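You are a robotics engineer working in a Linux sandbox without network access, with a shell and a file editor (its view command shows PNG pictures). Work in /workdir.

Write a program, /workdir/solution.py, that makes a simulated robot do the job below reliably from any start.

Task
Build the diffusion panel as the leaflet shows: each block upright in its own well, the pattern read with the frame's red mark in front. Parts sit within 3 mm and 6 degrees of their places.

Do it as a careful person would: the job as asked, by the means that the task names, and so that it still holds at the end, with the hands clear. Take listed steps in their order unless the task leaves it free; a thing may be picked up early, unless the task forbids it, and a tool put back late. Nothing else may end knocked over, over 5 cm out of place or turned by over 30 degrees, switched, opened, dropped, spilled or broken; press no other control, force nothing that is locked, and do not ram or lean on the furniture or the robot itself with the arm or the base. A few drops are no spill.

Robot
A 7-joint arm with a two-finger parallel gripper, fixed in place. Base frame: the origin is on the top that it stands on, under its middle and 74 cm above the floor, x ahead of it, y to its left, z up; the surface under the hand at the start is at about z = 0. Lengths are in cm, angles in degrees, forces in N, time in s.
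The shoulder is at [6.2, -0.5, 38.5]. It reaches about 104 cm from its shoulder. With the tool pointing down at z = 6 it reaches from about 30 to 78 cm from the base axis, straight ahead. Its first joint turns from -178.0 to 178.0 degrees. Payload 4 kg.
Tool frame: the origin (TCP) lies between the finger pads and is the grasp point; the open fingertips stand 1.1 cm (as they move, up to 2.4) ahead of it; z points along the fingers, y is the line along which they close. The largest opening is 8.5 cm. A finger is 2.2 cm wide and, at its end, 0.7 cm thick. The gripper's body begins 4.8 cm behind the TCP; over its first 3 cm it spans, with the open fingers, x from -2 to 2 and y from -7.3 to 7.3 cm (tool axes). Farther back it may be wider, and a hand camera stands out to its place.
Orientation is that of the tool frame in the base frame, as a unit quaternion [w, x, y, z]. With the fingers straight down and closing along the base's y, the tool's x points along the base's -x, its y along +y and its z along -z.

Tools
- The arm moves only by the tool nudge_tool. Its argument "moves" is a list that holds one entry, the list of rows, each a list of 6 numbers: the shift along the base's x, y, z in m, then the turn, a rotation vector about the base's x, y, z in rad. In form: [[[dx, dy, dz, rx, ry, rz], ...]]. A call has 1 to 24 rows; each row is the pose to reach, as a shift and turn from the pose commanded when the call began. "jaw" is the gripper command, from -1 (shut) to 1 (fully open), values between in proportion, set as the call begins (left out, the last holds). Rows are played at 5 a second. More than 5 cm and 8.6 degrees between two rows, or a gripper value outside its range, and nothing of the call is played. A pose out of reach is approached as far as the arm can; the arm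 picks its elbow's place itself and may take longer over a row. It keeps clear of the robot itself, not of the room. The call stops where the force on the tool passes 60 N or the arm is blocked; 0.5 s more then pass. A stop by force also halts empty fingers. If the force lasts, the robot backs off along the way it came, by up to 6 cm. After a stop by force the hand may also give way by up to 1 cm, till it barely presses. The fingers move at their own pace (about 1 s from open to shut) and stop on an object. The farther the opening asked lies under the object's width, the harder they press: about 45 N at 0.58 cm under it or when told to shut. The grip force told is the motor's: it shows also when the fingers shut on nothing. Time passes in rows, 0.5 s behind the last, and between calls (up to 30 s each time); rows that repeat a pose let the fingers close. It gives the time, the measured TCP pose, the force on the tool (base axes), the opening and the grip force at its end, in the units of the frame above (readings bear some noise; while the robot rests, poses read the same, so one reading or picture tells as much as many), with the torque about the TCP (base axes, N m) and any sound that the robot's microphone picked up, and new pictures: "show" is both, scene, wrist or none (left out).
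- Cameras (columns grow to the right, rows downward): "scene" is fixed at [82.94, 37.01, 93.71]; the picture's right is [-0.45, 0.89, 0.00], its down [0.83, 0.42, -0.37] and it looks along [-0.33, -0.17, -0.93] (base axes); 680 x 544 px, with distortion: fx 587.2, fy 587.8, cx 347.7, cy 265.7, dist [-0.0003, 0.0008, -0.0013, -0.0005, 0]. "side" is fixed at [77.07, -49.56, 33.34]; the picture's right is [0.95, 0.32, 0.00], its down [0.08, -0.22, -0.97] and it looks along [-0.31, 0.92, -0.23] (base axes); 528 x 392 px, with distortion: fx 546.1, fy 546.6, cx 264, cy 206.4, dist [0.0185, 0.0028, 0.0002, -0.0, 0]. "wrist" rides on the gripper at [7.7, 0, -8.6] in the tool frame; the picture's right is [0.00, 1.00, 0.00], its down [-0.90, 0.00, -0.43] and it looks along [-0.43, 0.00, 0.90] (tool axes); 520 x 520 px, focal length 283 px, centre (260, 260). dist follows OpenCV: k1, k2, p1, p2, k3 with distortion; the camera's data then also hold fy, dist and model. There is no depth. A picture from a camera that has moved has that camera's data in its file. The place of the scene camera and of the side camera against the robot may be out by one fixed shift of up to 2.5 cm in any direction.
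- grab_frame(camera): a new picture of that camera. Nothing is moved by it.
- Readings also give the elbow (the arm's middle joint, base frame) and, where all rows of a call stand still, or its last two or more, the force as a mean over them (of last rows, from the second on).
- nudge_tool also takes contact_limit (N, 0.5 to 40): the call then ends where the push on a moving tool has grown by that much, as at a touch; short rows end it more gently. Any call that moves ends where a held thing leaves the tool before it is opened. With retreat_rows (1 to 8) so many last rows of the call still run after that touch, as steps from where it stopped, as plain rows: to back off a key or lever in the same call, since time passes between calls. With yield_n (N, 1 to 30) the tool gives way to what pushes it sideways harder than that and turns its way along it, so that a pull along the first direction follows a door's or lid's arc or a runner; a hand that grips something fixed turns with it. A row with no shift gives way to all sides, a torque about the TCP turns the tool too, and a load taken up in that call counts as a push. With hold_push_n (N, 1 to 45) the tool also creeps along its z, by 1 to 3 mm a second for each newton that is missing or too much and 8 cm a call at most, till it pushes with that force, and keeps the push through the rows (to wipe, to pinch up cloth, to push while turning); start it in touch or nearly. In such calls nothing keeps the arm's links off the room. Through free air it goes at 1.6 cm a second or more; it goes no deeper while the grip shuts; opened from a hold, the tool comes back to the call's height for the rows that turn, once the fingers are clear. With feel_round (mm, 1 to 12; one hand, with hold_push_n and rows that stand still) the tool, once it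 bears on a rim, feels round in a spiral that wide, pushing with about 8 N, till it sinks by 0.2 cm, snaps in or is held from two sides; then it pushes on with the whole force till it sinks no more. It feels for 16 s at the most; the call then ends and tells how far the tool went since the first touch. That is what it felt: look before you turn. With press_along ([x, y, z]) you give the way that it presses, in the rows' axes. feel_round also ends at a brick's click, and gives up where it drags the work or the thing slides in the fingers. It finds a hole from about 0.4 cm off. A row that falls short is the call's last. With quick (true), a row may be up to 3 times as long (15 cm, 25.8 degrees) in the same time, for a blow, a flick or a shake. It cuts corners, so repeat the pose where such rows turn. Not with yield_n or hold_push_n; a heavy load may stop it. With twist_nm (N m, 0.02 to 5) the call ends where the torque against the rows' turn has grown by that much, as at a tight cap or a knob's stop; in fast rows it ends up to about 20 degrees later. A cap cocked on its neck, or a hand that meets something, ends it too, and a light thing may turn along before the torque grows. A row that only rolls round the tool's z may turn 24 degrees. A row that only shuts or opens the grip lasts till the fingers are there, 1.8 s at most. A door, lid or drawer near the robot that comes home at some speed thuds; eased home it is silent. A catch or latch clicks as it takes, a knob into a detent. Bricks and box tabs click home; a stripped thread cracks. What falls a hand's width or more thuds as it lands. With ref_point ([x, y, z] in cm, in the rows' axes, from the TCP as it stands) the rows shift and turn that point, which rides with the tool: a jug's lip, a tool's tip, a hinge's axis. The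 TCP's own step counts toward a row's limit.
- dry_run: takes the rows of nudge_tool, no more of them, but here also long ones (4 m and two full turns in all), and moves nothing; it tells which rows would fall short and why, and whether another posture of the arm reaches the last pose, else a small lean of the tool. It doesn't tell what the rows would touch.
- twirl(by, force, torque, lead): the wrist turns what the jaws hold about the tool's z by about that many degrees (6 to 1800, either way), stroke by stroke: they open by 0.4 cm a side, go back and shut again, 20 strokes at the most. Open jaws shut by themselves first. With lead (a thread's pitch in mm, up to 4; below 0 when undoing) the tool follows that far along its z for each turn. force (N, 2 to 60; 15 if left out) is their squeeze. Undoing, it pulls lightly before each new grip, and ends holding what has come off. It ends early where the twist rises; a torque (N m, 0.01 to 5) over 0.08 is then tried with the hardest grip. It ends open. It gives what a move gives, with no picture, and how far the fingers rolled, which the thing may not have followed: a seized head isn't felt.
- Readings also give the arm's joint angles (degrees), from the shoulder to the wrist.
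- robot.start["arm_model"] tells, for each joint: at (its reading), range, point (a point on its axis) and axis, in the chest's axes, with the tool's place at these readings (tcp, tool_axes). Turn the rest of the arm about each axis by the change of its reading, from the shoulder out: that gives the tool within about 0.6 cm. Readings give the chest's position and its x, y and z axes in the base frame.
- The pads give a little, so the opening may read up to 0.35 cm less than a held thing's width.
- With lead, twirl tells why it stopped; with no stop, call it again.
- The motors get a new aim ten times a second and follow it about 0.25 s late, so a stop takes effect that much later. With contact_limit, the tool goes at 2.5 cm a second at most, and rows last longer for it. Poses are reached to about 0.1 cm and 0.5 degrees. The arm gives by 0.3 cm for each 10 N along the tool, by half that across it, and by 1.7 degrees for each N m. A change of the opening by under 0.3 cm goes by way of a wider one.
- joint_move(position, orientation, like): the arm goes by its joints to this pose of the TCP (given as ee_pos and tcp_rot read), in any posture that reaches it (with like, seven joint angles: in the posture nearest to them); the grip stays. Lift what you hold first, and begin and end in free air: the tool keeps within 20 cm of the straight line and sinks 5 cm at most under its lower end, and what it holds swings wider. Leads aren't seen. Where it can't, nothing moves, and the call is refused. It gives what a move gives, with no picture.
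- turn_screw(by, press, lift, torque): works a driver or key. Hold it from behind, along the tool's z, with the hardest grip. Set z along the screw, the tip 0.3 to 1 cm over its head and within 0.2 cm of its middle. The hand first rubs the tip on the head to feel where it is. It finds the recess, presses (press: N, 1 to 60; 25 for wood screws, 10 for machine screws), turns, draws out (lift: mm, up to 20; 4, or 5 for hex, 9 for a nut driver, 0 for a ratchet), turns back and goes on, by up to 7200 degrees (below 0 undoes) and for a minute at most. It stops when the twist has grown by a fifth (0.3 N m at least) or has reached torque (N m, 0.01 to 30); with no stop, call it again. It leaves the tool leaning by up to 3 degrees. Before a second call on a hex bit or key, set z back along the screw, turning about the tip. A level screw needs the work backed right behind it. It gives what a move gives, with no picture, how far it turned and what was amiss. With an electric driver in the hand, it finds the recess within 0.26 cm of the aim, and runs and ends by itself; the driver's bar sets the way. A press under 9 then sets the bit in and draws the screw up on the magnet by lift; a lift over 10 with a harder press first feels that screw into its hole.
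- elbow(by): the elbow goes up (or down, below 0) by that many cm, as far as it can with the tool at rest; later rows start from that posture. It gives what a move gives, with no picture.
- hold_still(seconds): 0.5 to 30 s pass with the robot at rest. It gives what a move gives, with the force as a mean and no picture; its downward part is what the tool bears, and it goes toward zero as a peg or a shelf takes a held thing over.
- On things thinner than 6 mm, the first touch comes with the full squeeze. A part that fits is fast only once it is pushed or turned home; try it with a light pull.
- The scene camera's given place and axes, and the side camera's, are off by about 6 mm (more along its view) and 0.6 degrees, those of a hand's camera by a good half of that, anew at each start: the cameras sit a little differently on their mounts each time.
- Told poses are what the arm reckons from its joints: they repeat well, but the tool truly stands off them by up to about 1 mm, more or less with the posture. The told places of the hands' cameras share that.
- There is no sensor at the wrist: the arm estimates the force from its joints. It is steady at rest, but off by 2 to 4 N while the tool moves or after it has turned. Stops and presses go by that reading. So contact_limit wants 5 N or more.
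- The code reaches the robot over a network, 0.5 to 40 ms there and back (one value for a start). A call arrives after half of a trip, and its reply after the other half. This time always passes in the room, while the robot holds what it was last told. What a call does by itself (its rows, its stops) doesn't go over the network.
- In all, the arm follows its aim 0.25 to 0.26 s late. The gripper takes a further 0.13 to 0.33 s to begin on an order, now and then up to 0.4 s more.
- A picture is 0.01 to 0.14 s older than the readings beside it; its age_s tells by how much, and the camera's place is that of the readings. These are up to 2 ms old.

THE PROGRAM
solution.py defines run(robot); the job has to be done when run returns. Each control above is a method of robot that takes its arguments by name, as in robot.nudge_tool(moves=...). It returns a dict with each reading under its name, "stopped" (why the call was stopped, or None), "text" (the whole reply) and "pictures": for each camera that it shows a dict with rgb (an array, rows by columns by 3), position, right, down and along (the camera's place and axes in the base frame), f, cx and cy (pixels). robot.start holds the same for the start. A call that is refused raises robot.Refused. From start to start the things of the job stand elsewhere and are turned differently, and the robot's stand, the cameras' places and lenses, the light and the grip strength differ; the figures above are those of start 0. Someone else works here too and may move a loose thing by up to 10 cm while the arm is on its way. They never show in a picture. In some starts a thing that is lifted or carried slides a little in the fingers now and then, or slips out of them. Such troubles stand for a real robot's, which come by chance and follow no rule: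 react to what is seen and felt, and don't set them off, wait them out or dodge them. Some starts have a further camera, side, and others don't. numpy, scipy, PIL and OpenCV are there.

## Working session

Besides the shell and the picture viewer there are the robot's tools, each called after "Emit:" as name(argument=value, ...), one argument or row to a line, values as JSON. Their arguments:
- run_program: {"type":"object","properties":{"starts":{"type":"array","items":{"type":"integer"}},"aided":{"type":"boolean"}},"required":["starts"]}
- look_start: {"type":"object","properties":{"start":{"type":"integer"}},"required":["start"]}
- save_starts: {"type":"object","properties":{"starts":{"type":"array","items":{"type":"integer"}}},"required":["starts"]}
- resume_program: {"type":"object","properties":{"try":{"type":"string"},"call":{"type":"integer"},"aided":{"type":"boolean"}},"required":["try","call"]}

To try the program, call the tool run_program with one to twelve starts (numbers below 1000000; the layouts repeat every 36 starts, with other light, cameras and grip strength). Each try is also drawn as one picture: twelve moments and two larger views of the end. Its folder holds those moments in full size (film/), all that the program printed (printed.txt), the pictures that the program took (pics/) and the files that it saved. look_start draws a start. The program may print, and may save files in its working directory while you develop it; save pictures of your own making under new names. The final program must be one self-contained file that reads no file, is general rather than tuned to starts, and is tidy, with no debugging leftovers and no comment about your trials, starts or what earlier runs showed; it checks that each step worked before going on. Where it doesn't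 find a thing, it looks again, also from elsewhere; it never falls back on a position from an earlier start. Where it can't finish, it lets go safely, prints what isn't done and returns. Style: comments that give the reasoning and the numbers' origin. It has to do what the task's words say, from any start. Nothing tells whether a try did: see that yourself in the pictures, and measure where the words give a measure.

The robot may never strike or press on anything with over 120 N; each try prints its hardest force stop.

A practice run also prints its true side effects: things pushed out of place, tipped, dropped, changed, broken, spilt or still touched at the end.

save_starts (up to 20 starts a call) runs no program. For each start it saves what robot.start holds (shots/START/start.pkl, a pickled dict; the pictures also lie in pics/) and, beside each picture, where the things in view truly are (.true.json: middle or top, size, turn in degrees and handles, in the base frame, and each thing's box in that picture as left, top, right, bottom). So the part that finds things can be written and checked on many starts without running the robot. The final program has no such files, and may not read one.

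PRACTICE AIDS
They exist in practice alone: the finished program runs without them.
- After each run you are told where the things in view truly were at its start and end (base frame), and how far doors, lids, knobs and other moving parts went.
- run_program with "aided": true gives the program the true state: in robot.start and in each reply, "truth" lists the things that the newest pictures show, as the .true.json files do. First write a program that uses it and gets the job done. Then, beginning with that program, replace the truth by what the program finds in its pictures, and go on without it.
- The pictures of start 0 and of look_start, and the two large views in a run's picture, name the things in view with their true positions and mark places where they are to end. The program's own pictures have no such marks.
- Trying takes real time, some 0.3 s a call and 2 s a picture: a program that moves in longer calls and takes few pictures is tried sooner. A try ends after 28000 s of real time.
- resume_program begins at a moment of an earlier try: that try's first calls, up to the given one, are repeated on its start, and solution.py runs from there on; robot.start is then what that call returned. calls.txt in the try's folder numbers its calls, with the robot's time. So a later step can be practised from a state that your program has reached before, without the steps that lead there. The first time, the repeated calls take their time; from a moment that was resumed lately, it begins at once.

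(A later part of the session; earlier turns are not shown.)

```bash
cd /workdir && wc -l src/* dev/* 2>/dev/null; cat src/p1_model.py
```

```text
      262 src/p1_model.py
      589 src/p2_vision.py
      128 src/p3_arm.py
      172 src/p4_plan.py
      394 src/p5_job.py
    14970 dev/a.png
      109 dev/aided_probe.py
     3547 dev/b.png
        8 dev/build.sh
       34 dev/col.py
     1808 dev/cols.npy
       16 dev/common.py
       56 dev/geo.py
       59 dev/geo2.py
   121201 dev/prep.pkl
       11 dev/prep.py
       18 dev/sheet.py
    11342 dev/sheet0.png
    11845 dev/sheet1.png
    10817 dev/sheet2.png
    10743 dev/sheet3.png
    11228 dev/sheet4.png
    12009 dev/sheet5.png
       20 dev/t_blocks.py
       10 dev/t_col.py
       21 dev/t_col2.py
       13 dev/t_col3.py
       26 dev/t_held.py
        8 dev/t_leaf.py
        8 dev/t_scene.py
       25 dev/t_survey.py
       43 dev/wrap.py
       14 dev/z.py
   211554 total
"""Build the diffusion panel that the leaflet shows.

The hand camera finds the frame, is calibrated on the frame's grid, reads the leaflet's
"from above" plan and finds the blocks.  The blocks then go in by the leaflet's steps, shortest
first, so that the fingers always work above the neighbours.  A well leaves a block only 0.6 mm a
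side, so the held block and the frame are measured in one and the same picture, just over the rim.
Whenever a step doesn't turn out as expected, the place is looked over again and the work is
planned anew from what is there; a fallen block is stood up on the mat first.

Lengths are in cm, angles in radians unless written with DEG, all in the robot's base frame.
"""
import copy
import itertools
from collections import namedtuple
from functools import cached_property, lru_cache

import cv2
import numpy as np
from scipy import ndimage
from scipy.optimize import least_squares
from scipy.spatial.transform import Rotation

DEG = np.pi / 180
UP = np.array([0.0, 0.0, 1.0])

# The kit's measures.  The kinds of block are listed in the order of the leaflet's steps.
KINDS = ("cream", "teal", "orange", "brown")
LENGTHS = (3.0, 5.0, 7.0, 9.0)
SIDE = 3.6                                  # a block's square section
EDGE_RADIUS = 0.13                          # the rounding of its edges
FRAME_SIZE = np.array([23.3, 19.2, 2.5])
ROWS, COLUMNS = 4, 5
PITCH, WELL, WELL_DEPTH = 4.1, 3.7, 1.0
MARK_LENGTH, MARK_OFFSET = 10.0, 9.1        # the red mark, and how far it is from the frame's middle
PAGE = np.array([42.0, 29.7])               # the leaflet is an A3 sheet
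TABLE_Z = 0.0                               # the top that the robot stands on

# The hand camera's place and its right, down and viewing axes in the tool frame, as specified.
CAMERA_AT = np.array([7.67, 0.0, -8.64])
CAMERA_AXES = Rotation.from_euler("zy", [90 * DEG, -np.arcsin(0.43)]).as_matrix()


class Trouble(Exception):
    """A step didn't turn out as expected; `near` is where to look."""

    def __init__(self, what, near=None):
        super().__init__(what)
        self.near = near


# ------------------------------------------------------------------------------------- geometry

def unit(v):
    return v / np.maximum(np.linalg.norm(v, axis=-1, keepdims=True), 1e-9)


def turn(rotation_vector):
    return Rotation.from_rotvec(rotation_vector).as_matrix()


def turn_vector(matrix):
    return Rotation.from_matrix(matrix).as_rotvec()


def level(angle):
    """The horizontal unit vector at this angle from the base's x."""
    return np.array([np.cos(angle), np.sin(angle), 0.0])


def bearing(v):
    return np.arctan2(v[1], v[0])


def wrap(angle):
    return (angle + np.pi) % (2 * np.pi) - np.pi


def tilt(axes):
    """The angle of these axes' z from the vertical."""
    return np.arccos(min(abs(axes[2, 2]), 1.0))


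def angle_between(axes_a, axes_b):
    return np.arccos(np.clip((np.sum(axes_a * axes_b) - 1) / 2, -1, 1))


def pointing_down(heading, pitch=0.0):
    """Tool axes with the camera towards `heading`; a positive pitch swings the fingers that way."""
    return turn(UP * heading) @ np.diag([1.0, -1.0, -1.0]) @ turn([0, pitch, 0])


CORNERS = np.array(list(itertools.product((-1, 1), repeat=3)), float)
CUBE_TURNS = np.rint(Rotation.create_group("O").as_matrix())
BLOCK_TURNS = CUBE_TURNS[CUBE_TURNS[:, 2, 2] != 0]      # those that leave a block looking the same
# A box's 12 edges: the direction of each, and the normals of the two faces that meet there.
EDGE_ALONG, EDGE_FACE_A, EDGE_FACE_B = np.array(
    [(np.eye(3)[k], a * np.eye(3)[k - 1], b * np.eye(3)[k - 2])
     for k in range(3) for a in (-1, 1) for b in (-1, 1)]).transpose(1, 0, 2)


class Box:
    """A cuboid.  Moved copies keep the tag, so they count as the same thing."""
    tags = itertools.count(1)
    kind = -1

    def __init__(self, centre, axes, half):
        self.centre, self.axes, self.half = (np.array(v, float) for v in (centre, axes, half))
        self.tag = next(Box.tags)

    def at(self, centre, axes):
        other = copy.copy(self)
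        other.centre, other.axes = np.array(centre, float), np.array(axes, float)
        return other

    def carried(self, position, axes):
        """This box, given in the frame (position, axes), in base coordinates."""
        return self.at(position + axes @ self.centre, axes @ self.axes)

    def relative_to(self, position, axes):
        return self.at((self.centre - position) @ axes, axes.T @ self.axes)

    def local(self, points):
        return (points - self.centre) @ self.axes

    def world(self, points):
        return np.asarray(points) @ self.axes.T + self.centre

    def corners(self):
        return self.world(CORNERS * self.half)

    def top(self):
        return self.centre[2] + np.abs(self.axes[2]) @ self.half

    def bottom(self):
        return 2 * self.centre[2] - self.top()

    def distance(self, points):
        """Distance of points from the surface, negative inside."""
        q = np.abs(self.local(points)) - self.half
        return np.linalg.norm(np.maximum(q, 0), axis=-1) + np.minimum(q.max(-1), 0)

    def skin(self, spacing):
        """Points all over the surface."""
        ticks = [np.linspace(-1, 1, int(np.ceil(2 * h / spacing)) + 1) for h in self.half]
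        grid = np.stack(np.meshgrid(*ticks), -1).reshape(-1, 3)
        return self.world(grid[np.abs(grid).max(1) == 1] * self.half)


class Block(Box):
    """A block; its z runs along its length."""

    def __init__(self, kind, centre, axes):
        super().__init__(centre, axes, (SIDE / 2, SIDE / 2, LENGTHS[kind] / 2))
        self.kind = kind

    @property
    def lean(self):
        return tilt(self.axes)

    def stood_on(self, floor):
        flattest = min(self.axes.T, key=lambda axis: abs(axis[2]))
        return self.at((*self.centre[:2], floor + self.half[2]), turn(UP * bearing(flattest)))

    def stands_on(self, floor):
        return self.lean < 1 * DEG and abs(self.centre[2] - self.half[2] - floor) < 0.15

    def turned_like(self, other):
        """The same solid, with its axes named as nearly as may be like the other's."""
        return self.at(self.centre, max(self.axes @ BLOCK_TURNS, key=lambda axes: np.sum(axes * other.axes)))

    def edges(self, eye):
        """Points on the outline as seen from `eye`, its direction there, and the way inward."""
        eye = self.local(eye)
        rows = []
        for along, a, b in zip(EDGE_ALONG, EDGE_FACE_A, EDGE_FACE_B):
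            if (eye @ a > self.half @ abs(a)) != (eye @ b > self.half @ abs(b)):
                core = (a + b) * (self.half - EDGE_RADIUS)
                out = unit(np.cross(along, core - eye))
                out *= np.sign(out @ (a + b))
                span = self.half @ along - 0.35
                rows += [(core + EDGE_RADIUS * out + s * along, along, -out)
                         for s in np.linspace(-span, span, int(span * 5) + 2)]
        return np.array(rows).reshape(-1, 3, 3).transpose(1, 0, 2)


class Frame(Box):
    """The frame.  With the red mark (at -y) in front, x runs to the right, as on the plan."""
    wells = list(itertools.product(range(ROWS), range(COLUMNS)))

    def __init__(self, centre, axes):
        super().__init__(centre, axes, FRAME_SIZE / 2)

    @property
    def mat_z(self):
        return self.centre[2] - self.half[2]

    @staticmethod
    def mouth(well):
        """The middle of a well's opening, in the frame's axes; row 0 is at the back."""
        row, column = well
        return np.array([(column - (COLUMNS - 1) / 2) * PITCH, ((ROWS - 1) / 2 - row) * PITCH,
                         FRAME_SIZE[2] / 2])

    def seat(self, well, block):
        """The block as it would stand in this well, turned as little as may be."""
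        return block.at(self.world(self.mouth(well) + UP * (block.half[2] - WELL_DEPTH)), self.axes).turned_like(block)

    def edges(self, eye):
        """Points on the top's edges, their direction, and the way onto the lit top."""
        rows = []
        for out in map(level, np.arange(4) * 90 * DEG):
            along = np.cross(UP, out)
            rows += [(self.mouth(well) + out * WELL / 2 + s * along, along, out)
                     for well in self.wells for s in (-1, 0, 1)]
            span = self.half @ abs(along) - 0.5
            rows += [((out + UP) * self.half + s * along, along, -out)
                     for s in np.linspace(-span, span, 36)
                     if out[1] > -0.5 or abs(s) > MARK_LENGTH / 2 + 0.5]
        return np.array(rows).transpose(1, 0, 2)


def tip_reach(opening):
    """How far the fingertips stand ahead of the TCP: 1.1 open, 2.4 shut, on links of 5.75."""
    return np.sqrt(5.75 ** 2 - (opening / 2 - 0.57) ** 2) - 3.3


def hand_boxes(opening):
    """The outline of the gripper, its camera and the wrist, in the tool frame."""
    pad, tip = opening / 2, tip_reach(opening)
    finger = [(1.1, pad, pad + 0.75, tip - 3.75, tip),                    # pad
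              (0.8, pad + 0.75, pad + 1.3, tip - 3.75, tip - 0.45),       # its backing
              (1.95, pad - 0.1, pad + 3.1, tip - 6.0, tip - 3.75),        # knuckle
              (1.95, 1.0, max(6.9, pad + 3.1), -8.5, tip - 6.0)]          # links
    spans = [((-x, x), sorted((s * y0, s * y1)), (z0, z1))
             for x, y0, y1, z0, z1 in finger for s in (-1, 1)]
    spans += [((-2.0, 2.0), (-4.3, 4.3), (-10.0, -4.8)),                  # palm
              ((-5.5, 3.8), (-3.8, 3.8), (-14.0, -8.5)),                  # body and plug
              ((3.8, 9.8), (-2.2, 2.2), (-12.5, -8.1)),                   # camera on its bracket
              ((-4.0, 7.8), (-4.6, 4.6), (-17.0, -14.0)),                 # flange
              ((-4.2, 4.2), (-4.2, 4.2), (-35.0, -17.0))]                 # wrist
    return [Box(np.mean(s, 1), np.eye(3), np.ptp(s, 1) / 2) for s in spans]


@lru_cache(maxsize=None)
def hand_skin(opening):
    """Points all over the hand: close together on the pads, elsewhere sparse but standing off."""
    points = []
    for box in hand_boxes(opening):
        spacing = 0.45 if box.half.max() < 1.9 else 1.0 if box.centre[2] > -8 else 2.0
        points.append(Box(box.centre, box.axes, box.half + 0.6 * (spacing - 0.45)).skin(spacing))
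    return np.vstack(points)


def clearance(points, obstacles, enough=2.0):
    """The least distance of the points from the obstacles and the table, up to `enough`."""
    least = min(enough, points[:, 2].min() - TABLE_Z)
    points = points[np.argsort(points[:, 2])]
    for box in obstacles:
        near = points[:np.searchsorted(points[:, 2], box.top() + enough)]
        if len(near):
            least = min(least, box.distance(near).min())
    return least
```

```bash
cd /workdir && cat src/p2_vision.py
```

```text
# ------------------------------------------------------------------------------------- pictures

def ramp(x, zero, one):
    return np.clip((x - zero) / (one - zero), 0, 1)


def hues(rgb, cast=(0.0, 0.0)):
    """ln(R/G) and ln(G/B): shade leaves them alone, and a colour cast only shifts them."""
    logs = np.log(rgb + 4)
    return logs[..., 0] - logs[..., 1] - cast[0], logs[..., 1] - logs[..., 2] - cast[1]


def is_red(rgb):
    a, b = hues(rgb)
    return (a > 0.55) & (b < 0.4 * a)


def block_colours(rgb, cast):
    """How well each pixel suits each kind, from 0 to 1.

    Against the grey mat the hues are about: cream (0.10, 0.25), teal (-0.6, 0.03), orange
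    (0.55, 0.72), brown (0.33, 0.27), and bare wood (0.19, 0.36).  Bright light clips first the red
    and then the green, which turns cream into white and orange into yellow.
    """
    a, b = hues(rgb, cast)
    red, green, blue = np.moveaxis(rgb, -1, 0)
    cream = ramp(b, 0.09, 0.14) * ramp(a, -0.14, -0.08) * ramp(a - 0.15 * b, 0.105, 0.075)
    cream = np.maximum(cream * ramp(green, 45, 60), ramp(green, 240, 250))
    cream *= 1 - ramp(red, 245, 252) * ramp(b, 0.26, 0.31)
    teal = ramp(a, -0.12, -0.22) * ramp(b, 0.32, 0.22)
    orange = ramp(b, 0.33, 0.43) * ramp(b - 0.5 * a, 0.0, 0.1) * ramp(a - 0.25 * b, 0.18, 0.24)
    orange = np.maximum(orange, ramp(red, 245, 252) * ramp(b, 0.4, 0.47) * ramp(green, 218, 205))
    brown = (ramp(a, 0.07, 0.13) * ramp(a, 0.56, 0.48) * ramp(b - 1.2 * a, 0.05, -0.02)
             * ramp(b, 0.5, 0.4) * ramp(b - 0.3 * a, -0.03, 0.03) * ramp(green, 185, 165))
    return np.stack([cream, teal, orange, brown]).astype(np.float32)


def camera_pose(picture):
    axes = np.stack([picture["right"], picture["down"], picture["along"]], 1)
    return np.array(picture["position"], float), turn(turn_vector(axes))


def tool_pose(picture):
    """The tool's pose from the hand camera's, which is told more finely than the tool's own."""
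    position, axes = camera_pose(picture)
    axes = axes @ CAMERA_AXES.T
    return position - axes @ CAMERA_AT, axes


def remounted(pose, error):
    """A camera's pose, shifted and turned in its own axes."""
    position, axes = pose
    return position + axes @ error[:3], axes @ turn(error[3:])


class View:
    """A picture with its camera, and a record of what known things cover which pixels."""

    def __init__(self, picture, opening=None, mount=np.zeros(6), cast=(0.0, 0.0)):
        self.picture, self.opening = picture, opening
        self.rgb = np.asarray(picture["rgb"], np.float32)
        self.shape = self.rgb.shape[:2]
        self.focal = picture["f"]
        self.middle = np.array([picture["cx"], picture["cy"]]) - 0.5
        self.told = camera_pose(picture)
        self.eye, self.axes = remounted(self.told, mount)
        self.cast = cast
        self.hand = []
        if opening is not None:
            self.tool = tool_pose(picture)
            self.hand = [box.carried(*self.tool) for box in hand_boxes(opening) if box.centre[2] > -8]
        self.cover([])

    def adjusted(self, mount, cast):
        return View(self.picture, self.opening, mount, cast)

    @cached_property
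    def smooth(self):
        return cv2.GaussianBlur(self.rgb, (0, 0), 0.9)

    @cached_property
    def colours(self):
        return block_colours(self.smooth, self.cast)

    def project(self, points, pose=None):
        eye, axes = pose or (self.eye, self.axes)
        q = (points - eye) @ axes
        return q[..., :2] / np.maximum(q[..., 2:], 0.1) * self.focal + self.middle, q[..., 2]

    def rays(self, pixels):
        """Directions through these pixels, of length 1 along the camera's axis."""
        return (pixels - self.middle) / self.focal @ self.axes[:, :2].T + self.axes[:, 2]

    def index(self, pixels):
        """Flat indices of pixels.  Those outside fall on the border, which counts as hidden."""
        column, row = (np.clip(pixels[..., k] + 0.5, 0, self.shape[1 - k] - 1).astype(int) for k in (0, 1))
        return row * self.shape[1] + column

    def cover(self, boxes, afresh=True):
        """Draw the hand and these boxes into maps of depth, tag and kind."""
        if afresh:
            self.depth = np.full(self.shape, -np.inf, np.float32)
            self.depth[3:-3, 3:-3] = np.inf
            self.tag, self.kind = np.zeros(self.shape, np.int32), np.full(self.shape, -1, np.int8)
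            boxes = self.hand + list(boxes)
        for box in boxes:
            outline, _ = self.project(box.corners())
            u0, v0 = np.clip(outline.min(0), 0, self.shape[::-1]).astype(int)
            u1, v1 = np.clip(outline.max(0) + 2, 0, self.shape[::-1]).astype(int)
            u = ((np.arange(u0, u1) - self.middle[0]) / self.focal).astype(np.float32)
            v = ((np.arange(v0, v1) - self.middle[1]) / self.focal).astype(np.float32)[:, None]
            enter, leave = 0.0, np.inf
            for way, start, half in zip((box.axes.T @ self.axes).tolist(), box.local(self.eye).tolist(),
                                        box.half.tolist()):
                with np.errstate(divide="ignore", invalid="ignore"):
                    pace = 1 / (u * way[0] + v * way[1] + way[2])
                    enter = np.maximum(enter, -start * pace - half * abs(pace))
                    leave = np.minimum(leave, -start * pace + half * abs(pace))
            patch = np.s_[v0:v1, u0:u1]
            hit = (enter < leave) & (enter < self.depth[patch])
            self.depth[patch][hit] = enter[hit]
            self.tag[patch][hit], self.kind[patch][hit] = box.tag, box.kind

    def sees(self, index, depth, thing=None):
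        """Whether nothing known, other than the thing itself, stands before these points."""
        clear = self.depth.ravel()[index] > depth - 0.4
        return clear if thing is None else clear | (self.tag.ravel()[index] == thing.tag)

    def flatten(self, sheet, scale):
        """The picture laid onto a box's middle plane (x to the right, y up), and where it is valid."""
        width, height = (2 * sheet.half[:2] * scale).astype(int)
        grid = np.stack(np.meshgrid(np.arange(width), np.arange(height)), -1)
        pixels, depth = self.project(on_sheet(sheet, grid, scale))
        return resample(self.smooth, pixels, cv2.INTER_LINEAR), self.sees(self.index(pixels), depth, sheet)


def resample(image, pixels, method=cv2.INTER_CUBIC):
    return cv2.remap(image, pixels.astype(np.float32), None, method)


def on_sheet(sheet, pixels, scale):
    """Where the pixels of a flattened picture lie."""
    offset = (np.asarray(pixels) / scale - sheet.half[:2]) * [1, -1]
    return sheet.centre + offset @ sheet.axes[:, :2].T


def patches(mask, sheet, scale):
    """A flattened mask's patches, largest first: the rectangle round each (long side x), its area."""
    contours, _ = cv2.findContours(mask.astype(np.uint8), cv2.RETR_EXTERNAL, cv2.CHAIN_APPROX_SIMPLE)
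    for contour in sorted(contours, key=cv2.contourArea, reverse=True):
        area = cv2.contourArea(contour) / scale ** 2
        if area > 1:
            points = on_sheet(sheet, cv2.boxPoints(cv2.minAreaRect(contour)), scale)
            short, long = sorted((points[1] - points[0], points[2] - points[1]), key=np.linalg.norm)
            normal = sheet.axes[:, 2]
            axes = np.stack([unit(long), np.cross(normal, unit(long)), normal], 1)
            yield Box(points.mean(0), axes, (np.linalg.norm(long) / 2, np.linalg.norm(short) / 2, 0)), area


def opened(mask, size):
    return cv2.morphologyEx(mask.astype(np.uint8), cv2.MORPH_OPEN, np.ones((size, size), np.uint8))


# -------------------------------------------------------------------- fitting boxes to pictures

def trace(view, thing, reach):
    """Find the thing's edges in the picture, up to `reach` pixels from where they should be.

    Gives, for each edge point in view: the point, the edge's inward normal in the picture, and how
    far along that the edge was found (nan if there is none).
    """
    points, along, inward = thing.edges(view.eye)
    points, along, inward = thing.world(points), along @ thing.axes.T, inward @ thing.axes.T
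    pixels, depth = view.project(points)
    tangent = unit(view.project(points + 0.01 * along)[0] - pixels)
    normal = tangent[:, ::-1] * [1, -1]
    normal *= np.sign(((view.project(points + 0.01 * inward)[0] - pixels) * normal).sum(1))[:, None]
    is_block = thing.kind >= 0
    seen = np.isfinite(view.depth.ravel()[view.index(pixels)].clip(max=0))
    for shift in (2.5, 5) if is_block else (-3, 3):
        seen &= view.sees(view.index(pixels + shift * normal), depth, thing)
    points, pixels, tangent, normal = points[seen], pixels[seen], tangent[seen], normal[seen]
    if not len(points):
        return points, normal, np.zeros(0)

    # Profiles across the edge in half pixels; averaging along the edge takes out the grain.
    steps = np.arange(-reach - 1, reach + 1.1, 0.5)
    across = pixels[:, None] + normal[:, None] * steps[:, None]
    profile = np.mean([resample(view.rgb, across + s * tangent[:, None]) for s in range(-2, 3)], 0)
    rise = profile[:, 2:] - profile[:, :-2]
    slope = np.sqrt((rise ** 2).mean(2)) if is_block else rise.mean(2)
    before, peak, after = slope[:, :-2], slope[:, 1:-1], slope[:, 2:]
    merit = ((peak > 2.5) & (peak >= before) & (peak > after)) * abs(peak) / (abs(peak) + 12)
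    merit *= np.exp(-0.5 * (steps[2:-2] / reach) ** 2)
    if is_block:
        def beside(image, shift):
            return resample(image, across[:, 2:-2] + shift * normal[:, None], cv2.INTER_LINEAR)

        # The block's colour should end at the edge.  Its shadow has its hue too, but is far darker.
        face = beside(view.smooth, 5).sum(-1) + 1
        inner, outer = (beside(view.colours[thing.kind], 2.5 * s)
                        * ramp(beside(view.smooth, 1.5 * s).sum(-1) / face, 0.4, 0.7) for s in (1, -1))
        merit *= 0.15 + inner * (1 - 0.6 * outer)
    best = np.arange(len(points)), merit.argmax(1)
    bend = np.minimum(before[best] - 2 * peak[best] + after[best], -1e-6)
    offset = steps[2:-2][best[1]] + 0.25 * (before[best] - after[best]) / bend
    return points, normal, np.where(merit[best] > 0, offset, np.nan)


def fit(thing, views, play, reaches=(5, 3, 2), axes=np.eye(3)):
    """Move the thing until its edges lie on those in the pictures.

    `play` tells how far it may well be off: three shifts and three turns, in the given axes.
    """
    basis = np.kron(np.eye(2), axes) * play
    moved = np.zeros(6)
    start = thing
    for reach in reaches:
        slopes, offsets = [], []
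        for view in views:
            points, normal, offset = trace(view, thing, reach)
            found = np.isfinite(offset)
            q, normal = (points[found] - view.eye) @ view.axes, normal[found]
            pull = np.c_[normal, -(normal * q[:, :2]).sum(1) / q[:, 2]] * view.focal / q[:, 2:] @ view.axes.T
            slopes.append(np.c_[pull, np.cross(points[found] - thing.centre, pull)] @ basis)
            offsets.append(offset[found])
        slopes, offsets = np.vstack(slopes), np.concatenate(offsets)
        step = np.zeros(6)
        for softness in np.geomspace(reach, 0.2 * reach, 6):    # stray edges count less and less
            weighted = slopes.T / (1 + ((offsets - slopes @ step) / softness) ** 2)
            step = np.linalg.solve(weighted @ slopes + np.eye(6), weighted @ offsets - moved)
        moved += step
        change = basis @ moved
        thing = start.at(start.centre + change[:3], turn(change[3:]) @ start.axes)
    return thing


def support(thing, views, tolerance=1.2):
    """The share of the thing's edge points that have an edge on them, and how many are in view."""
    offsets = np.concatenate([trace(view, thing, np.ceil(tolerance))[2] for view in views])
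    return np.sum(np.abs(offsets) < tolerance) / max(len(offsets), 1), len(offsets)


def match(block, centres, axes, views, margin):
    """For many poses at once: how much of the block has its colour, and how well that ends at its outline."""
    face_a, face_b = np.repeat(EDGE_FACE_A, 3, 0), np.repeat(EDGE_FACE_B, 3, 0)
    spots = (EDGE_ALONG[:, None] * np.array([-0.75, 0, 0.75])[:, None]).reshape(-1, 3) * block.half
    inner, outer = (centres[:, None] + (spots + (face_a + face_b) * (block.half + s * margin))
                    @ axes.transpose(0, 2, 1) for s in (-1, 1))
    sums = np.zeros((4, len(centres)))
    for view in views:
        eye = np.einsum("ni,nij->nj", view.eye - centres, axes)
        on_outline = (eye @ face_a.T > abs(face_a) @ block.half) != (eye @ face_b.T > abs(face_b) @ block.half)
        pixels, depth = view.project(inner)
        i, o = view.index(pixels), view.index(view.project(outer)[0])
        colour, rgb = view.colours[block.kind].ravel(), view.smooth.reshape(-1, 3)
        # Pixels of another block of the same colour tell nothing about this one.
        twin_i, twin_o = ((view.kind.ravel()[k] == block.kind) & (view.tag.ravel()[k] != block.tag) for k in (i, o))
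        seen = view.sees(i, depth, block) & ~twin_i
        on_outline &= seen & ~twin_o
        alike = 0.4 + 0.6 * ramp(np.abs(rgb[i] - rgb[o]).max(-1), 35, 10)
        sums += [(seen * colour[i]).sum(1), seen.sum(1),
                 (on_outline * (colour[i] - colour[o] * alike)).sum(1), on_outline.sum(1)]
    # The added counts keep a pose that is mostly hidden from scoring well.
    return sums[0] / (sums[1] + 1), sums[2] / (sums[3] + 2)


def settle(block, centres, axes, views, play, frame_axes=np.eye(3), rounds=8):
    """Breed the given poses, within `play`, into the one that matches the colours best."""
    rng = np.random.default_rng(0)
    count = min(len(centres), 400)
    for scale in np.geomspace(1, 0.12, rounds):
        fill, outline = match(block, centres, axes, views, 0.1 + 0.5 * scale * min(1, max(play[:3])))
        best = np.argsort(-(fill + outline))[:count // 10]
        parents = np.resize(best, count)
        jitter = rng.normal(size=(count, 6)) * play * scale
        jitter[:len(best)] = 0
        centres = centres[parents] + jitter[:, :3] @ frame_axes.T
        axes = turn(jitter[:, 3:] @ frame_axes.T) @ axes[parents]
    return block.at(centres[0], axes[0])


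def credit(block, views, tolerance=1.2):
    """How far the pictures bear a block out, from 0 to 1; None if they hardly show the place."""
    share, count = support(block, views, tolerance)
    if count < 12:
        return None
    fill, _ = match(block, block.centre[None], block.axes[None], views, 0.4)
    return share * ramp(fill[0], 0.3, 0.7)


# What a fit may change: of a thing that stands on a known level, and of one that may lie anyhow.
STANDING = np.array([1.0, 1.0, 0, 0, 0, 0.3])
ANYHOW = np.array([1.0, 1.0, 1.0, 0.4, 0.4, 0.4])
BELIEVED = 0.62     # true poses have nearly all of their outline on edges, false ones under half


# ------------------------------------------------------------------------------- finding things

def find_frame(view, mat_z=TABLE_Z + 0.5, load=()):
< truncated lines 301-318 >
... 0.01, 0.01, 0.1]), reaches)
            share, count = support(frame, [view])
            if count > 150 - 5 * len(load) and share > best_share:
                best, best_share = frame, share
    return best and best.at(best.centre, turn(UP * bearing(best.axes[:, 0])))


def follow_frame(views, frame, load):
    """Find a frame again that has been moved, with the blocks in it."""
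    best, best_share = frame, 0.5
    for guess in filter(None, [frame] + [find_frame(view, frame.mat_z, load) for view in views]):
        guess = frame.at((*guess.centre[:2], frame.centre[2]), guess.axes)
        for reaches in ((8, 5), (3, 2)):
            for view in views:
                view.cover([block.carried(guess.centre, guess.axes) for block in load])
            guess = fit(guess, views, STANDING, reaches)
        share, _ = support(guess, views)
        if share > best_share:
            best, best_share = guess, share
    return best


def colour_cast(view, frame):
    """The hues of the grey mat round the frame."""
    ring = Box(frame.centre - UP * frame.half[2], frame.axes, (*(frame.half[:2] + 3), 0)).skin(0.5)
    pixels, depth = view.project(ring[frame.distance(ring) > 1.5])
    index = view.index(pixels)
    a, b = hues(view.smooth.reshape(-1, 3)[index[view.sees(index, depth)]])
    grey = np.hypot(a, b) < np.percentile(np.hypot(a, b), 20) + 0.08
    return np.median(a[grey]), np.median(b[grey])


def find_mat(views, frame):
    """The grey rectangle that the frame stands on; failing that, a wide strip across the arm's way."""
    scale = 2
    ground = Box((*frame.centre[:2], frame.mat_z), np.eye(3), (65, 65, 0))
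    votes = 0
    for view in views:
        rgb, valid = view.flatten(ground, scale)
        grey = (np.hypot(*hues(rgb, view.cast)) < 0.1) & (rgb[..., 1] > 50)
        votes = votes + valid * np.where(grey, 2, -1)
    for mat, _ in patches(opened(votes > 0, 5), ground, scale):
        if mat.distance(ground.centre) < 1:
            return Box((*mat.centre[:2], frame.mat_z - 1), mat.axes, (*mat.half[:2], 1))
    return Box(ground.centre - UP, turn(UP * 90 * DEG), (45, 20, 1))


def calibrate(views, frame):
    """The hand camera's error on its mount, and the frame's pose, from views of the frame.

    Turning the hand round tells the camera's sideways error from the frame's place, and leaning it
    tells the error in height.  Each view may also be off by the arm's own error.
    """
    sightings = []
    for view in views:
        own = fit(frame, [view], np.array([1, 1, 1, 0.02, 0.02, 0.05]), (11, 7, 3, 2))
        points, normal, offset = trace(view, own, 2)
        good = np.abs(offset) < 0.8
        if good.sum() > max(100, 0.5 * len(good)):
            found = view.project(points[good])[0] + normal[good] * offset[good, None]
            sightings.append((view, own.local(points[good]), normal[good], found))
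    if len(sightings) < 4:
        return None
    # Expected sizes of the errors: the mount's and the arm's, as specified.
    expected = np.r_[[0.4] * 3, [0.6 * DEG] * 3, np.tile([0.04] * 3 + [0.06 * DEG] * 3, len(sightings))]

    def misfit(x):
        placed, errors = frame.at(x[:3], turn(UP * x[3])), (x[4:] * expected).reshape(-1, 6)
        parts = [((view.project(placed.world(points), remounted(view.told, errors[0] + own))[0] - found)
                  * normal).sum(1) / 0.5 for (view, points, normal, found), own in zip(sightings, errors[1:])]
        return np.concatenate(parts + [x[4:]])

    x = least_squares(misfit, np.r_[frame.centre, bearing(frame.axes[:, 0]), 0 * expected], method="lm").x
    if np.abs(x[10:]).max() > 8:    # the views disagree: the frame was moved between them
        return None
    return x[4:10] * expected[:6], frame.at(x[:3], turn(UP * x[3]))


def is_paper(rgb, valid, cast):
    """Neutral pixels that are about as bright as the brightest such."""
    neutral = valid & ((np.hypot(*hues(rgb, cast)) < 0.14) | (rgb.min(-1) > 235))
    return neutral & (rgb[..., 1] > 0.6 * np.percentile(rgb[..., 1] * neutral, 98))


def printed_points(views):
    """Points of print on white paper, triangulated between pairs of views."""
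    sift, features, points = cv2.SIFT_create(), [], [np.zeros((0, 3))]
    for view in views:
        free = view.depth == np.inf
        near_paper = cv2.blur(is_paper(view.smooth, free, view.cast).astype(np.float32), (41, 41)) > 0.1
        keys, looks = sift.detectAndCompute(view.rgb[..., 1].astype(np.uint8), (near_paper & free).astype(np.uint8))
        if len(keys) > 10:
            features.append((view.eye, unit(view.rays(np.array([k.pt for k in keys]))), looks))
    for (eye_a, rays_a, looks_a), (eye_b, rays_b, looks_b) in itertools.combinations(features, 2):
        pairs = cv2.BFMatcher(crossCheck=True).match(looks_a, looks_b)
        a, b = rays_a[[m.queryIdx for m in pairs]], rays_b[[m.trainIdx for m in pairs]]
        cross = np.cross(a, b)
        sine2 = (cross ** 2).sum(1) + 1e-12
        on_a = eye_a + a * ((np.cross(eye_b - eye_a, b) * cross).sum(1) / sine2)[:, None]
        on_b = eye_b + b * ((np.cross(eye_b - eye_a, a) * cross).sum(1) / sine2)[:, None]
        points.append((on_a + on_b)[(sine2 > 0.04) & (np.linalg.norm(on_a - on_b, axis=1) < 0.7)] / 2)
    return np.vstack(points)


def find_leaflet(views, frame):
    """The leaflet as a thin box (x to the right, y up the page): a leaning plane full of print."""
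    points = printed_points(views)
    points = points[(points[:, 2] > TABLE_Z + 1.5) & (np.linalg.norm(points - frame.centre, axis=1) < 55)]
    if len(points) < 20:
        return None
    rng, best = np.random.default_rng(0), points[:0]
    for p, q, r in points[rng.integers(len(points), size=(1500, 3))]:
        normal = unit(np.cross(q - p, r - p))
        on_plane = np.abs((points - p) @ normal) < 0.35
        if 0.05 < abs(normal[2]) < 0.9 and on_plane.sum() > len(best):
            best = points[on_plane]
    if len(best) < 20:
        return None
    middle = best.mean(0)
    normal = np.linalg.svd(best - middle, full_matrices=False)[2][2]
    normal *= np.sign(normal[2])
    right = unit(np.cross(UP, normal))
    axes = np.stack([right, np.cross(normal, right), normal], 1)
    foot = middle - axes[:, 1] * (middle[2] - TABLE_Z) / axes[2, 1]
    # Along its foot line, the page is where a sheet of its size covers the most paper.
    strip, scale, votes = Box(foot + axes[:, 1] * PAGE[1] / 2, axes, (50, PAGE[1] / 2, 0)), 4, 0
    for view in views:
        rgb, valid = view.flatten(strip, scale)
        votes = votes + 2 * is_paper(rgb, valid, view.cast) - valid
    column = ndimage.uniform_filter1d(votes.sum(0).astype(float), int(PAGE[0] * scale)).argmax()
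    return Box(on_sheet(strip, (column, len(votes) / 2), scale), axes, (*(PAGE / 2 + 0.4), 0.2))


def find_plan(view, leaflet):
    """The drawing "from above": a grid of plain cells with the red mark before it, at any size."""
    scale = 10
    rgb, valid = view.flatten(leaflet, scale)
    contrast = cv2.morphologyEx(np.log(rgb + 20), cv2.MORPH_GRADIENT, np.ones((3, 3), np.uint8)).max(-1)
    features = np.stack([ramp(contrast, 0.03, 0.12), ramp(np.subtract(*hues(rgb, view.cast)), 0.2, 0.5)], -1)
    features = (features * valid[..., None]).astype(np.float32)
    best, best_score = None, 0.6
    for size in np.geomspace(0.3, 0.8, 50):
        x, y = np.meshgrid(*(np.arange(-n, n + 1) / (size * scale)
                             for n in (FRAME_SIZE[:2] / 2 * size * scale).astype(int)))
        u, v = x / PITCH + COLUMNS / 2, y / PITCH + ROWS / 2
        inside = (abs(x) < (COLUMNS / 2 + 0.1) * PITCH) & (abs(y) < (ROWS / 2 + 0.1) * PITCH)
        from_line = np.minimum(abs(u - np.rint(u)), abs(v - np.rint(v)))
        lines, cells, mark = (mask / mask.sum() for mask in (
            inside & (from_line < 0.1), inside & (from_line > 0.25),
            (abs(x) < MARK_LENGTH / 2) & (abs(y - MARK_OFFSET) < 0.4)))
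        pattern = np.stack([lines - cells, 0.3 * mark], -1).astype(np.float32)
        for quarter in range(4):
            turned = np.ascontiguousarray(np.rot90(pattern, quarter))
            _, score, _, corner = cv2.minMaxLoc(cv2.matchTemplate(features, turned, cv2.TM_CCORR))
            if score > best_score:
                middle = on_sheet(leaflet, np.add(corner, np.array(turned.shape[1::-1]) // 2), scale)
                best = Box(middle, leaflet.axes @ turn(UP * quarter * 90 * DEG), FRAME_SIZE / 2 * size)
                best_score = score
    return best


def read_plan(view, leaflet):
    """The kind of block for each well; None unless the picture shows every cell clearly."""
    drawing = find_plan(view, leaflet)
    if drawing is None:
        return None
    spread = np.stack(np.meshgrid(np.linspace(-1, 1, 5), np.linspace(-1, 1, 5), 0), -1).reshape(-1, 3)
    spots = np.array([Frame.mouth(well) * [1, 1, 0] + spread for well in Frame.wells])
    pixels, depth = view.project(drawing.world(spots * drawing.half / (FRAME_SIZE / 2)))
    index = view.index(pixels)
    cells = np.median(view.smooth.reshape(-1, 3)[index], 1)
    # The print's colours, as hues and as log brightness against the lightest cell.
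    inks = np.array([(0.08, 0.3, 0.0), (-0.7, 0.05, -0.45), (0.55, 0.75, -0.45), (0.28, 0.2, -1.15)])
    looks = np.c_[np.transpose(hues(cells, view.cast)), np.log((cells[:, 1] + 4) / (cells[:, 1].max() + 4))]
    gaps = np.linalg.norm((looks[:, None] - inks) * [1, 1, 0.6], axis=2)
    nearest, second = np.sort(gaps).T[:2]
    if view.sees(index, depth, leaflet).all() and np.all(nearest < 0.7 * second):
        return dict(zip(Frame.wells, gaps.argmin(1).tolist()))
    return None


def best_way_up(block, views):
    """Fit a block freely.  The shortest is nearly a cube, so each of its axes is tried as its length."""
    swaps = range(3) if abs(LENGTHS[block.kind] - SIDE) < 1 else [0]
    fits = [fit(block.at(block.centre, np.roll(block.axes, k, 1)), views, ANYHOW, (5, 4, 3, 2)) for k in swaps]
    return max(fits, key=lambda b: support(b, views, 0.7)[0])


def locate(block, views, floor):
    """Fit a block to several views: as standing on the floor, unless they clearly show otherwise."""
    free = best_way_up(block, views)
    if free.lean < 5 * DEG and abs(free.centre[2] - free.half[2] - floor) < 0.55:
        return fit(free.stood_on(floor), views, STANDING, (3, 2, 2))
    upright = fit(block.stood_on(floor), views, STANDING, (3, 2, 2))
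    return upright if support(upright, views, 0.8)[0] > support(free, views, 0.8)[0] - 0.1 else free


def find_blocks(views, wanted, area, others, standing):
    """Find up to wanted[kind] more blocks over `area`: standing on it, or else lying anyhow.

    Places whose pixels have a block's colour in all views, and belong to no known block, are the
    seeds; round each, many poses are tried.  The views must be covered with the known things.
    """
    floor, rng, found = area.centre[2] + area.half[2], np.random.default_rng(0), []
    ticks = [np.arange(-h, h, 0.8) for h in area.half[:2]] + [area.half[2] + np.arange(0.3, 14.5, 0.8)]
    grid = area.world(np.stack(np.meshgrid(*ticks, indexing="ij"), -1))
    free = np.ones(grid.shape[:3], bool)
    for box in others:
        free &= box.distance(grid) > 0.5
    projected = [(view.index(pixels), depth) for view in views for pixels, depth in [view.project(grid)]]
    for kind in reversed(range(len(KINDS))):        # the tall ones first, as they hide the others
        if wanted[kind] <= 0:
            continue
        shown = votes = 0
        for view, (index, depth) in zip(views, projected):
            seen = view.sees(index, depth) & (view.kind.ravel()[index] != kind)
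            shown, votes = shown + seen, votes + seen * view.colours[kind].ravel()[index]
        solid = free * ramp(votes / (shown + 0.3), 0.55, 0.85) * (shown >= (1 if standing else 2))
        if standing:
            solid = solid[:, :, :int(LENGTHS[kind] / 0.8)].mean(2, keepdims=True)
        places, missing, failures = grid[:, :, :solid.shape[2]], wanted[kind], 0
        while missing and failures < 5:
            bulk = ndimage.uniform_filter(solid, 3)
            if bulk.max() < 0.35:
                break
            seed = places.reshape(-1, 3)[bulk.argmax()]
            block = Block(kind, (*seed[:2], floor + LENGTHS[kind] / 2) if standing else seed, np.eye(3))
            if standing:
                play = np.array([0.5, 0.5, 0, 0, 0, 0.2])
                axes = turn(UP * rng.uniform(0, 90 * DEG, (150, 1)))
                centres = block.centre + rng.normal(size=(150, 3)) * play[:3]
                tries = [settle(block, centres, axes, views, play, rounds=5)]
            else:
                flat = turn(UP * rng.uniform(0, 90 * DEG, (1200, 1))) @ np.tile(CUBE_TURNS, (50, 1, 1))
                tries = [settle(block, seed + rng.normal(size=(1200, 3)) * LENGTHS[kind] / 6, axes, views,
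                                0.7 * ANYHOW, rounds=12) for axes in (flat, Rotation.random(1200, rng).as_matrix())]
            block = max((locate(b, views, floor) for b in tries), key=lambda b: credit(b, views, 0.8) or 0)
            witnesses = sum((credit(block, [view]) or 0) > BELIEVED for view in views)
            if (witnesses >= 2 and credit(block, views) > BELIEVED
                    and clearance(block.skin(0.9), others + found) > -0.6):
                found.append(block)
                missing -= 1
                for view in views:
                    view.cover([block], afresh=False)
                solid = solid * (block.distance(places) > 0.8)
            else:
                failures += 1
                solid = solid * (np.linalg.norm(places - seed, axis=-1) > 1.8)
    return found


def find_held(view, block):
    """The held block as it now sits.

    The pads fix its y.  One picture tells its distance poorly, so it is taken to have slid only
    along the fingers, unless a sideways slide or a swing between the pads suits clearly better.
    """
    axes = view.tool[1]
    slid = settle(block, np.tile(block.centre, (200, 1)), np.tile(block.axes, (200, 1, 1)), [view],
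                  np.array([0.3, 0.02, 0.4, 0, 0.06, 0]), axes)
    along = block.at(block.centre + axes[:, 2] * ((slid.centre - block.centre) @ axes[:, 2]), block.axes)
    straight, loose = np.array([0, 0.1, 0.5, 0, 0, 0.005]), np.array([0.5, 0.1, 0.5, 0, 0.05, 0.005])
    best, best_credit = None, BELIEVED - 0.08
    for start, play in ((block, straight), (along, straight), (block, loose), (slid, loose)):
        fitted = fit(start, [view], play, (5, 3, 2), axes)
        # The ends alone show a slide, and they are short: count them as much as the whole.
        _, normal, offset = trace(view, fitted, 1)
        ends = np.abs(offset[np.abs(normal[:, 1]) > 0.9]) < 0.9
        value = min(credit(fitted, [view]) or 0, 0.3 + 0.7 * ends.sum() / max(len(ends), 1))
        if value > best_credit + 0.08:
            best, best_credit = fitted, value
    return best
```

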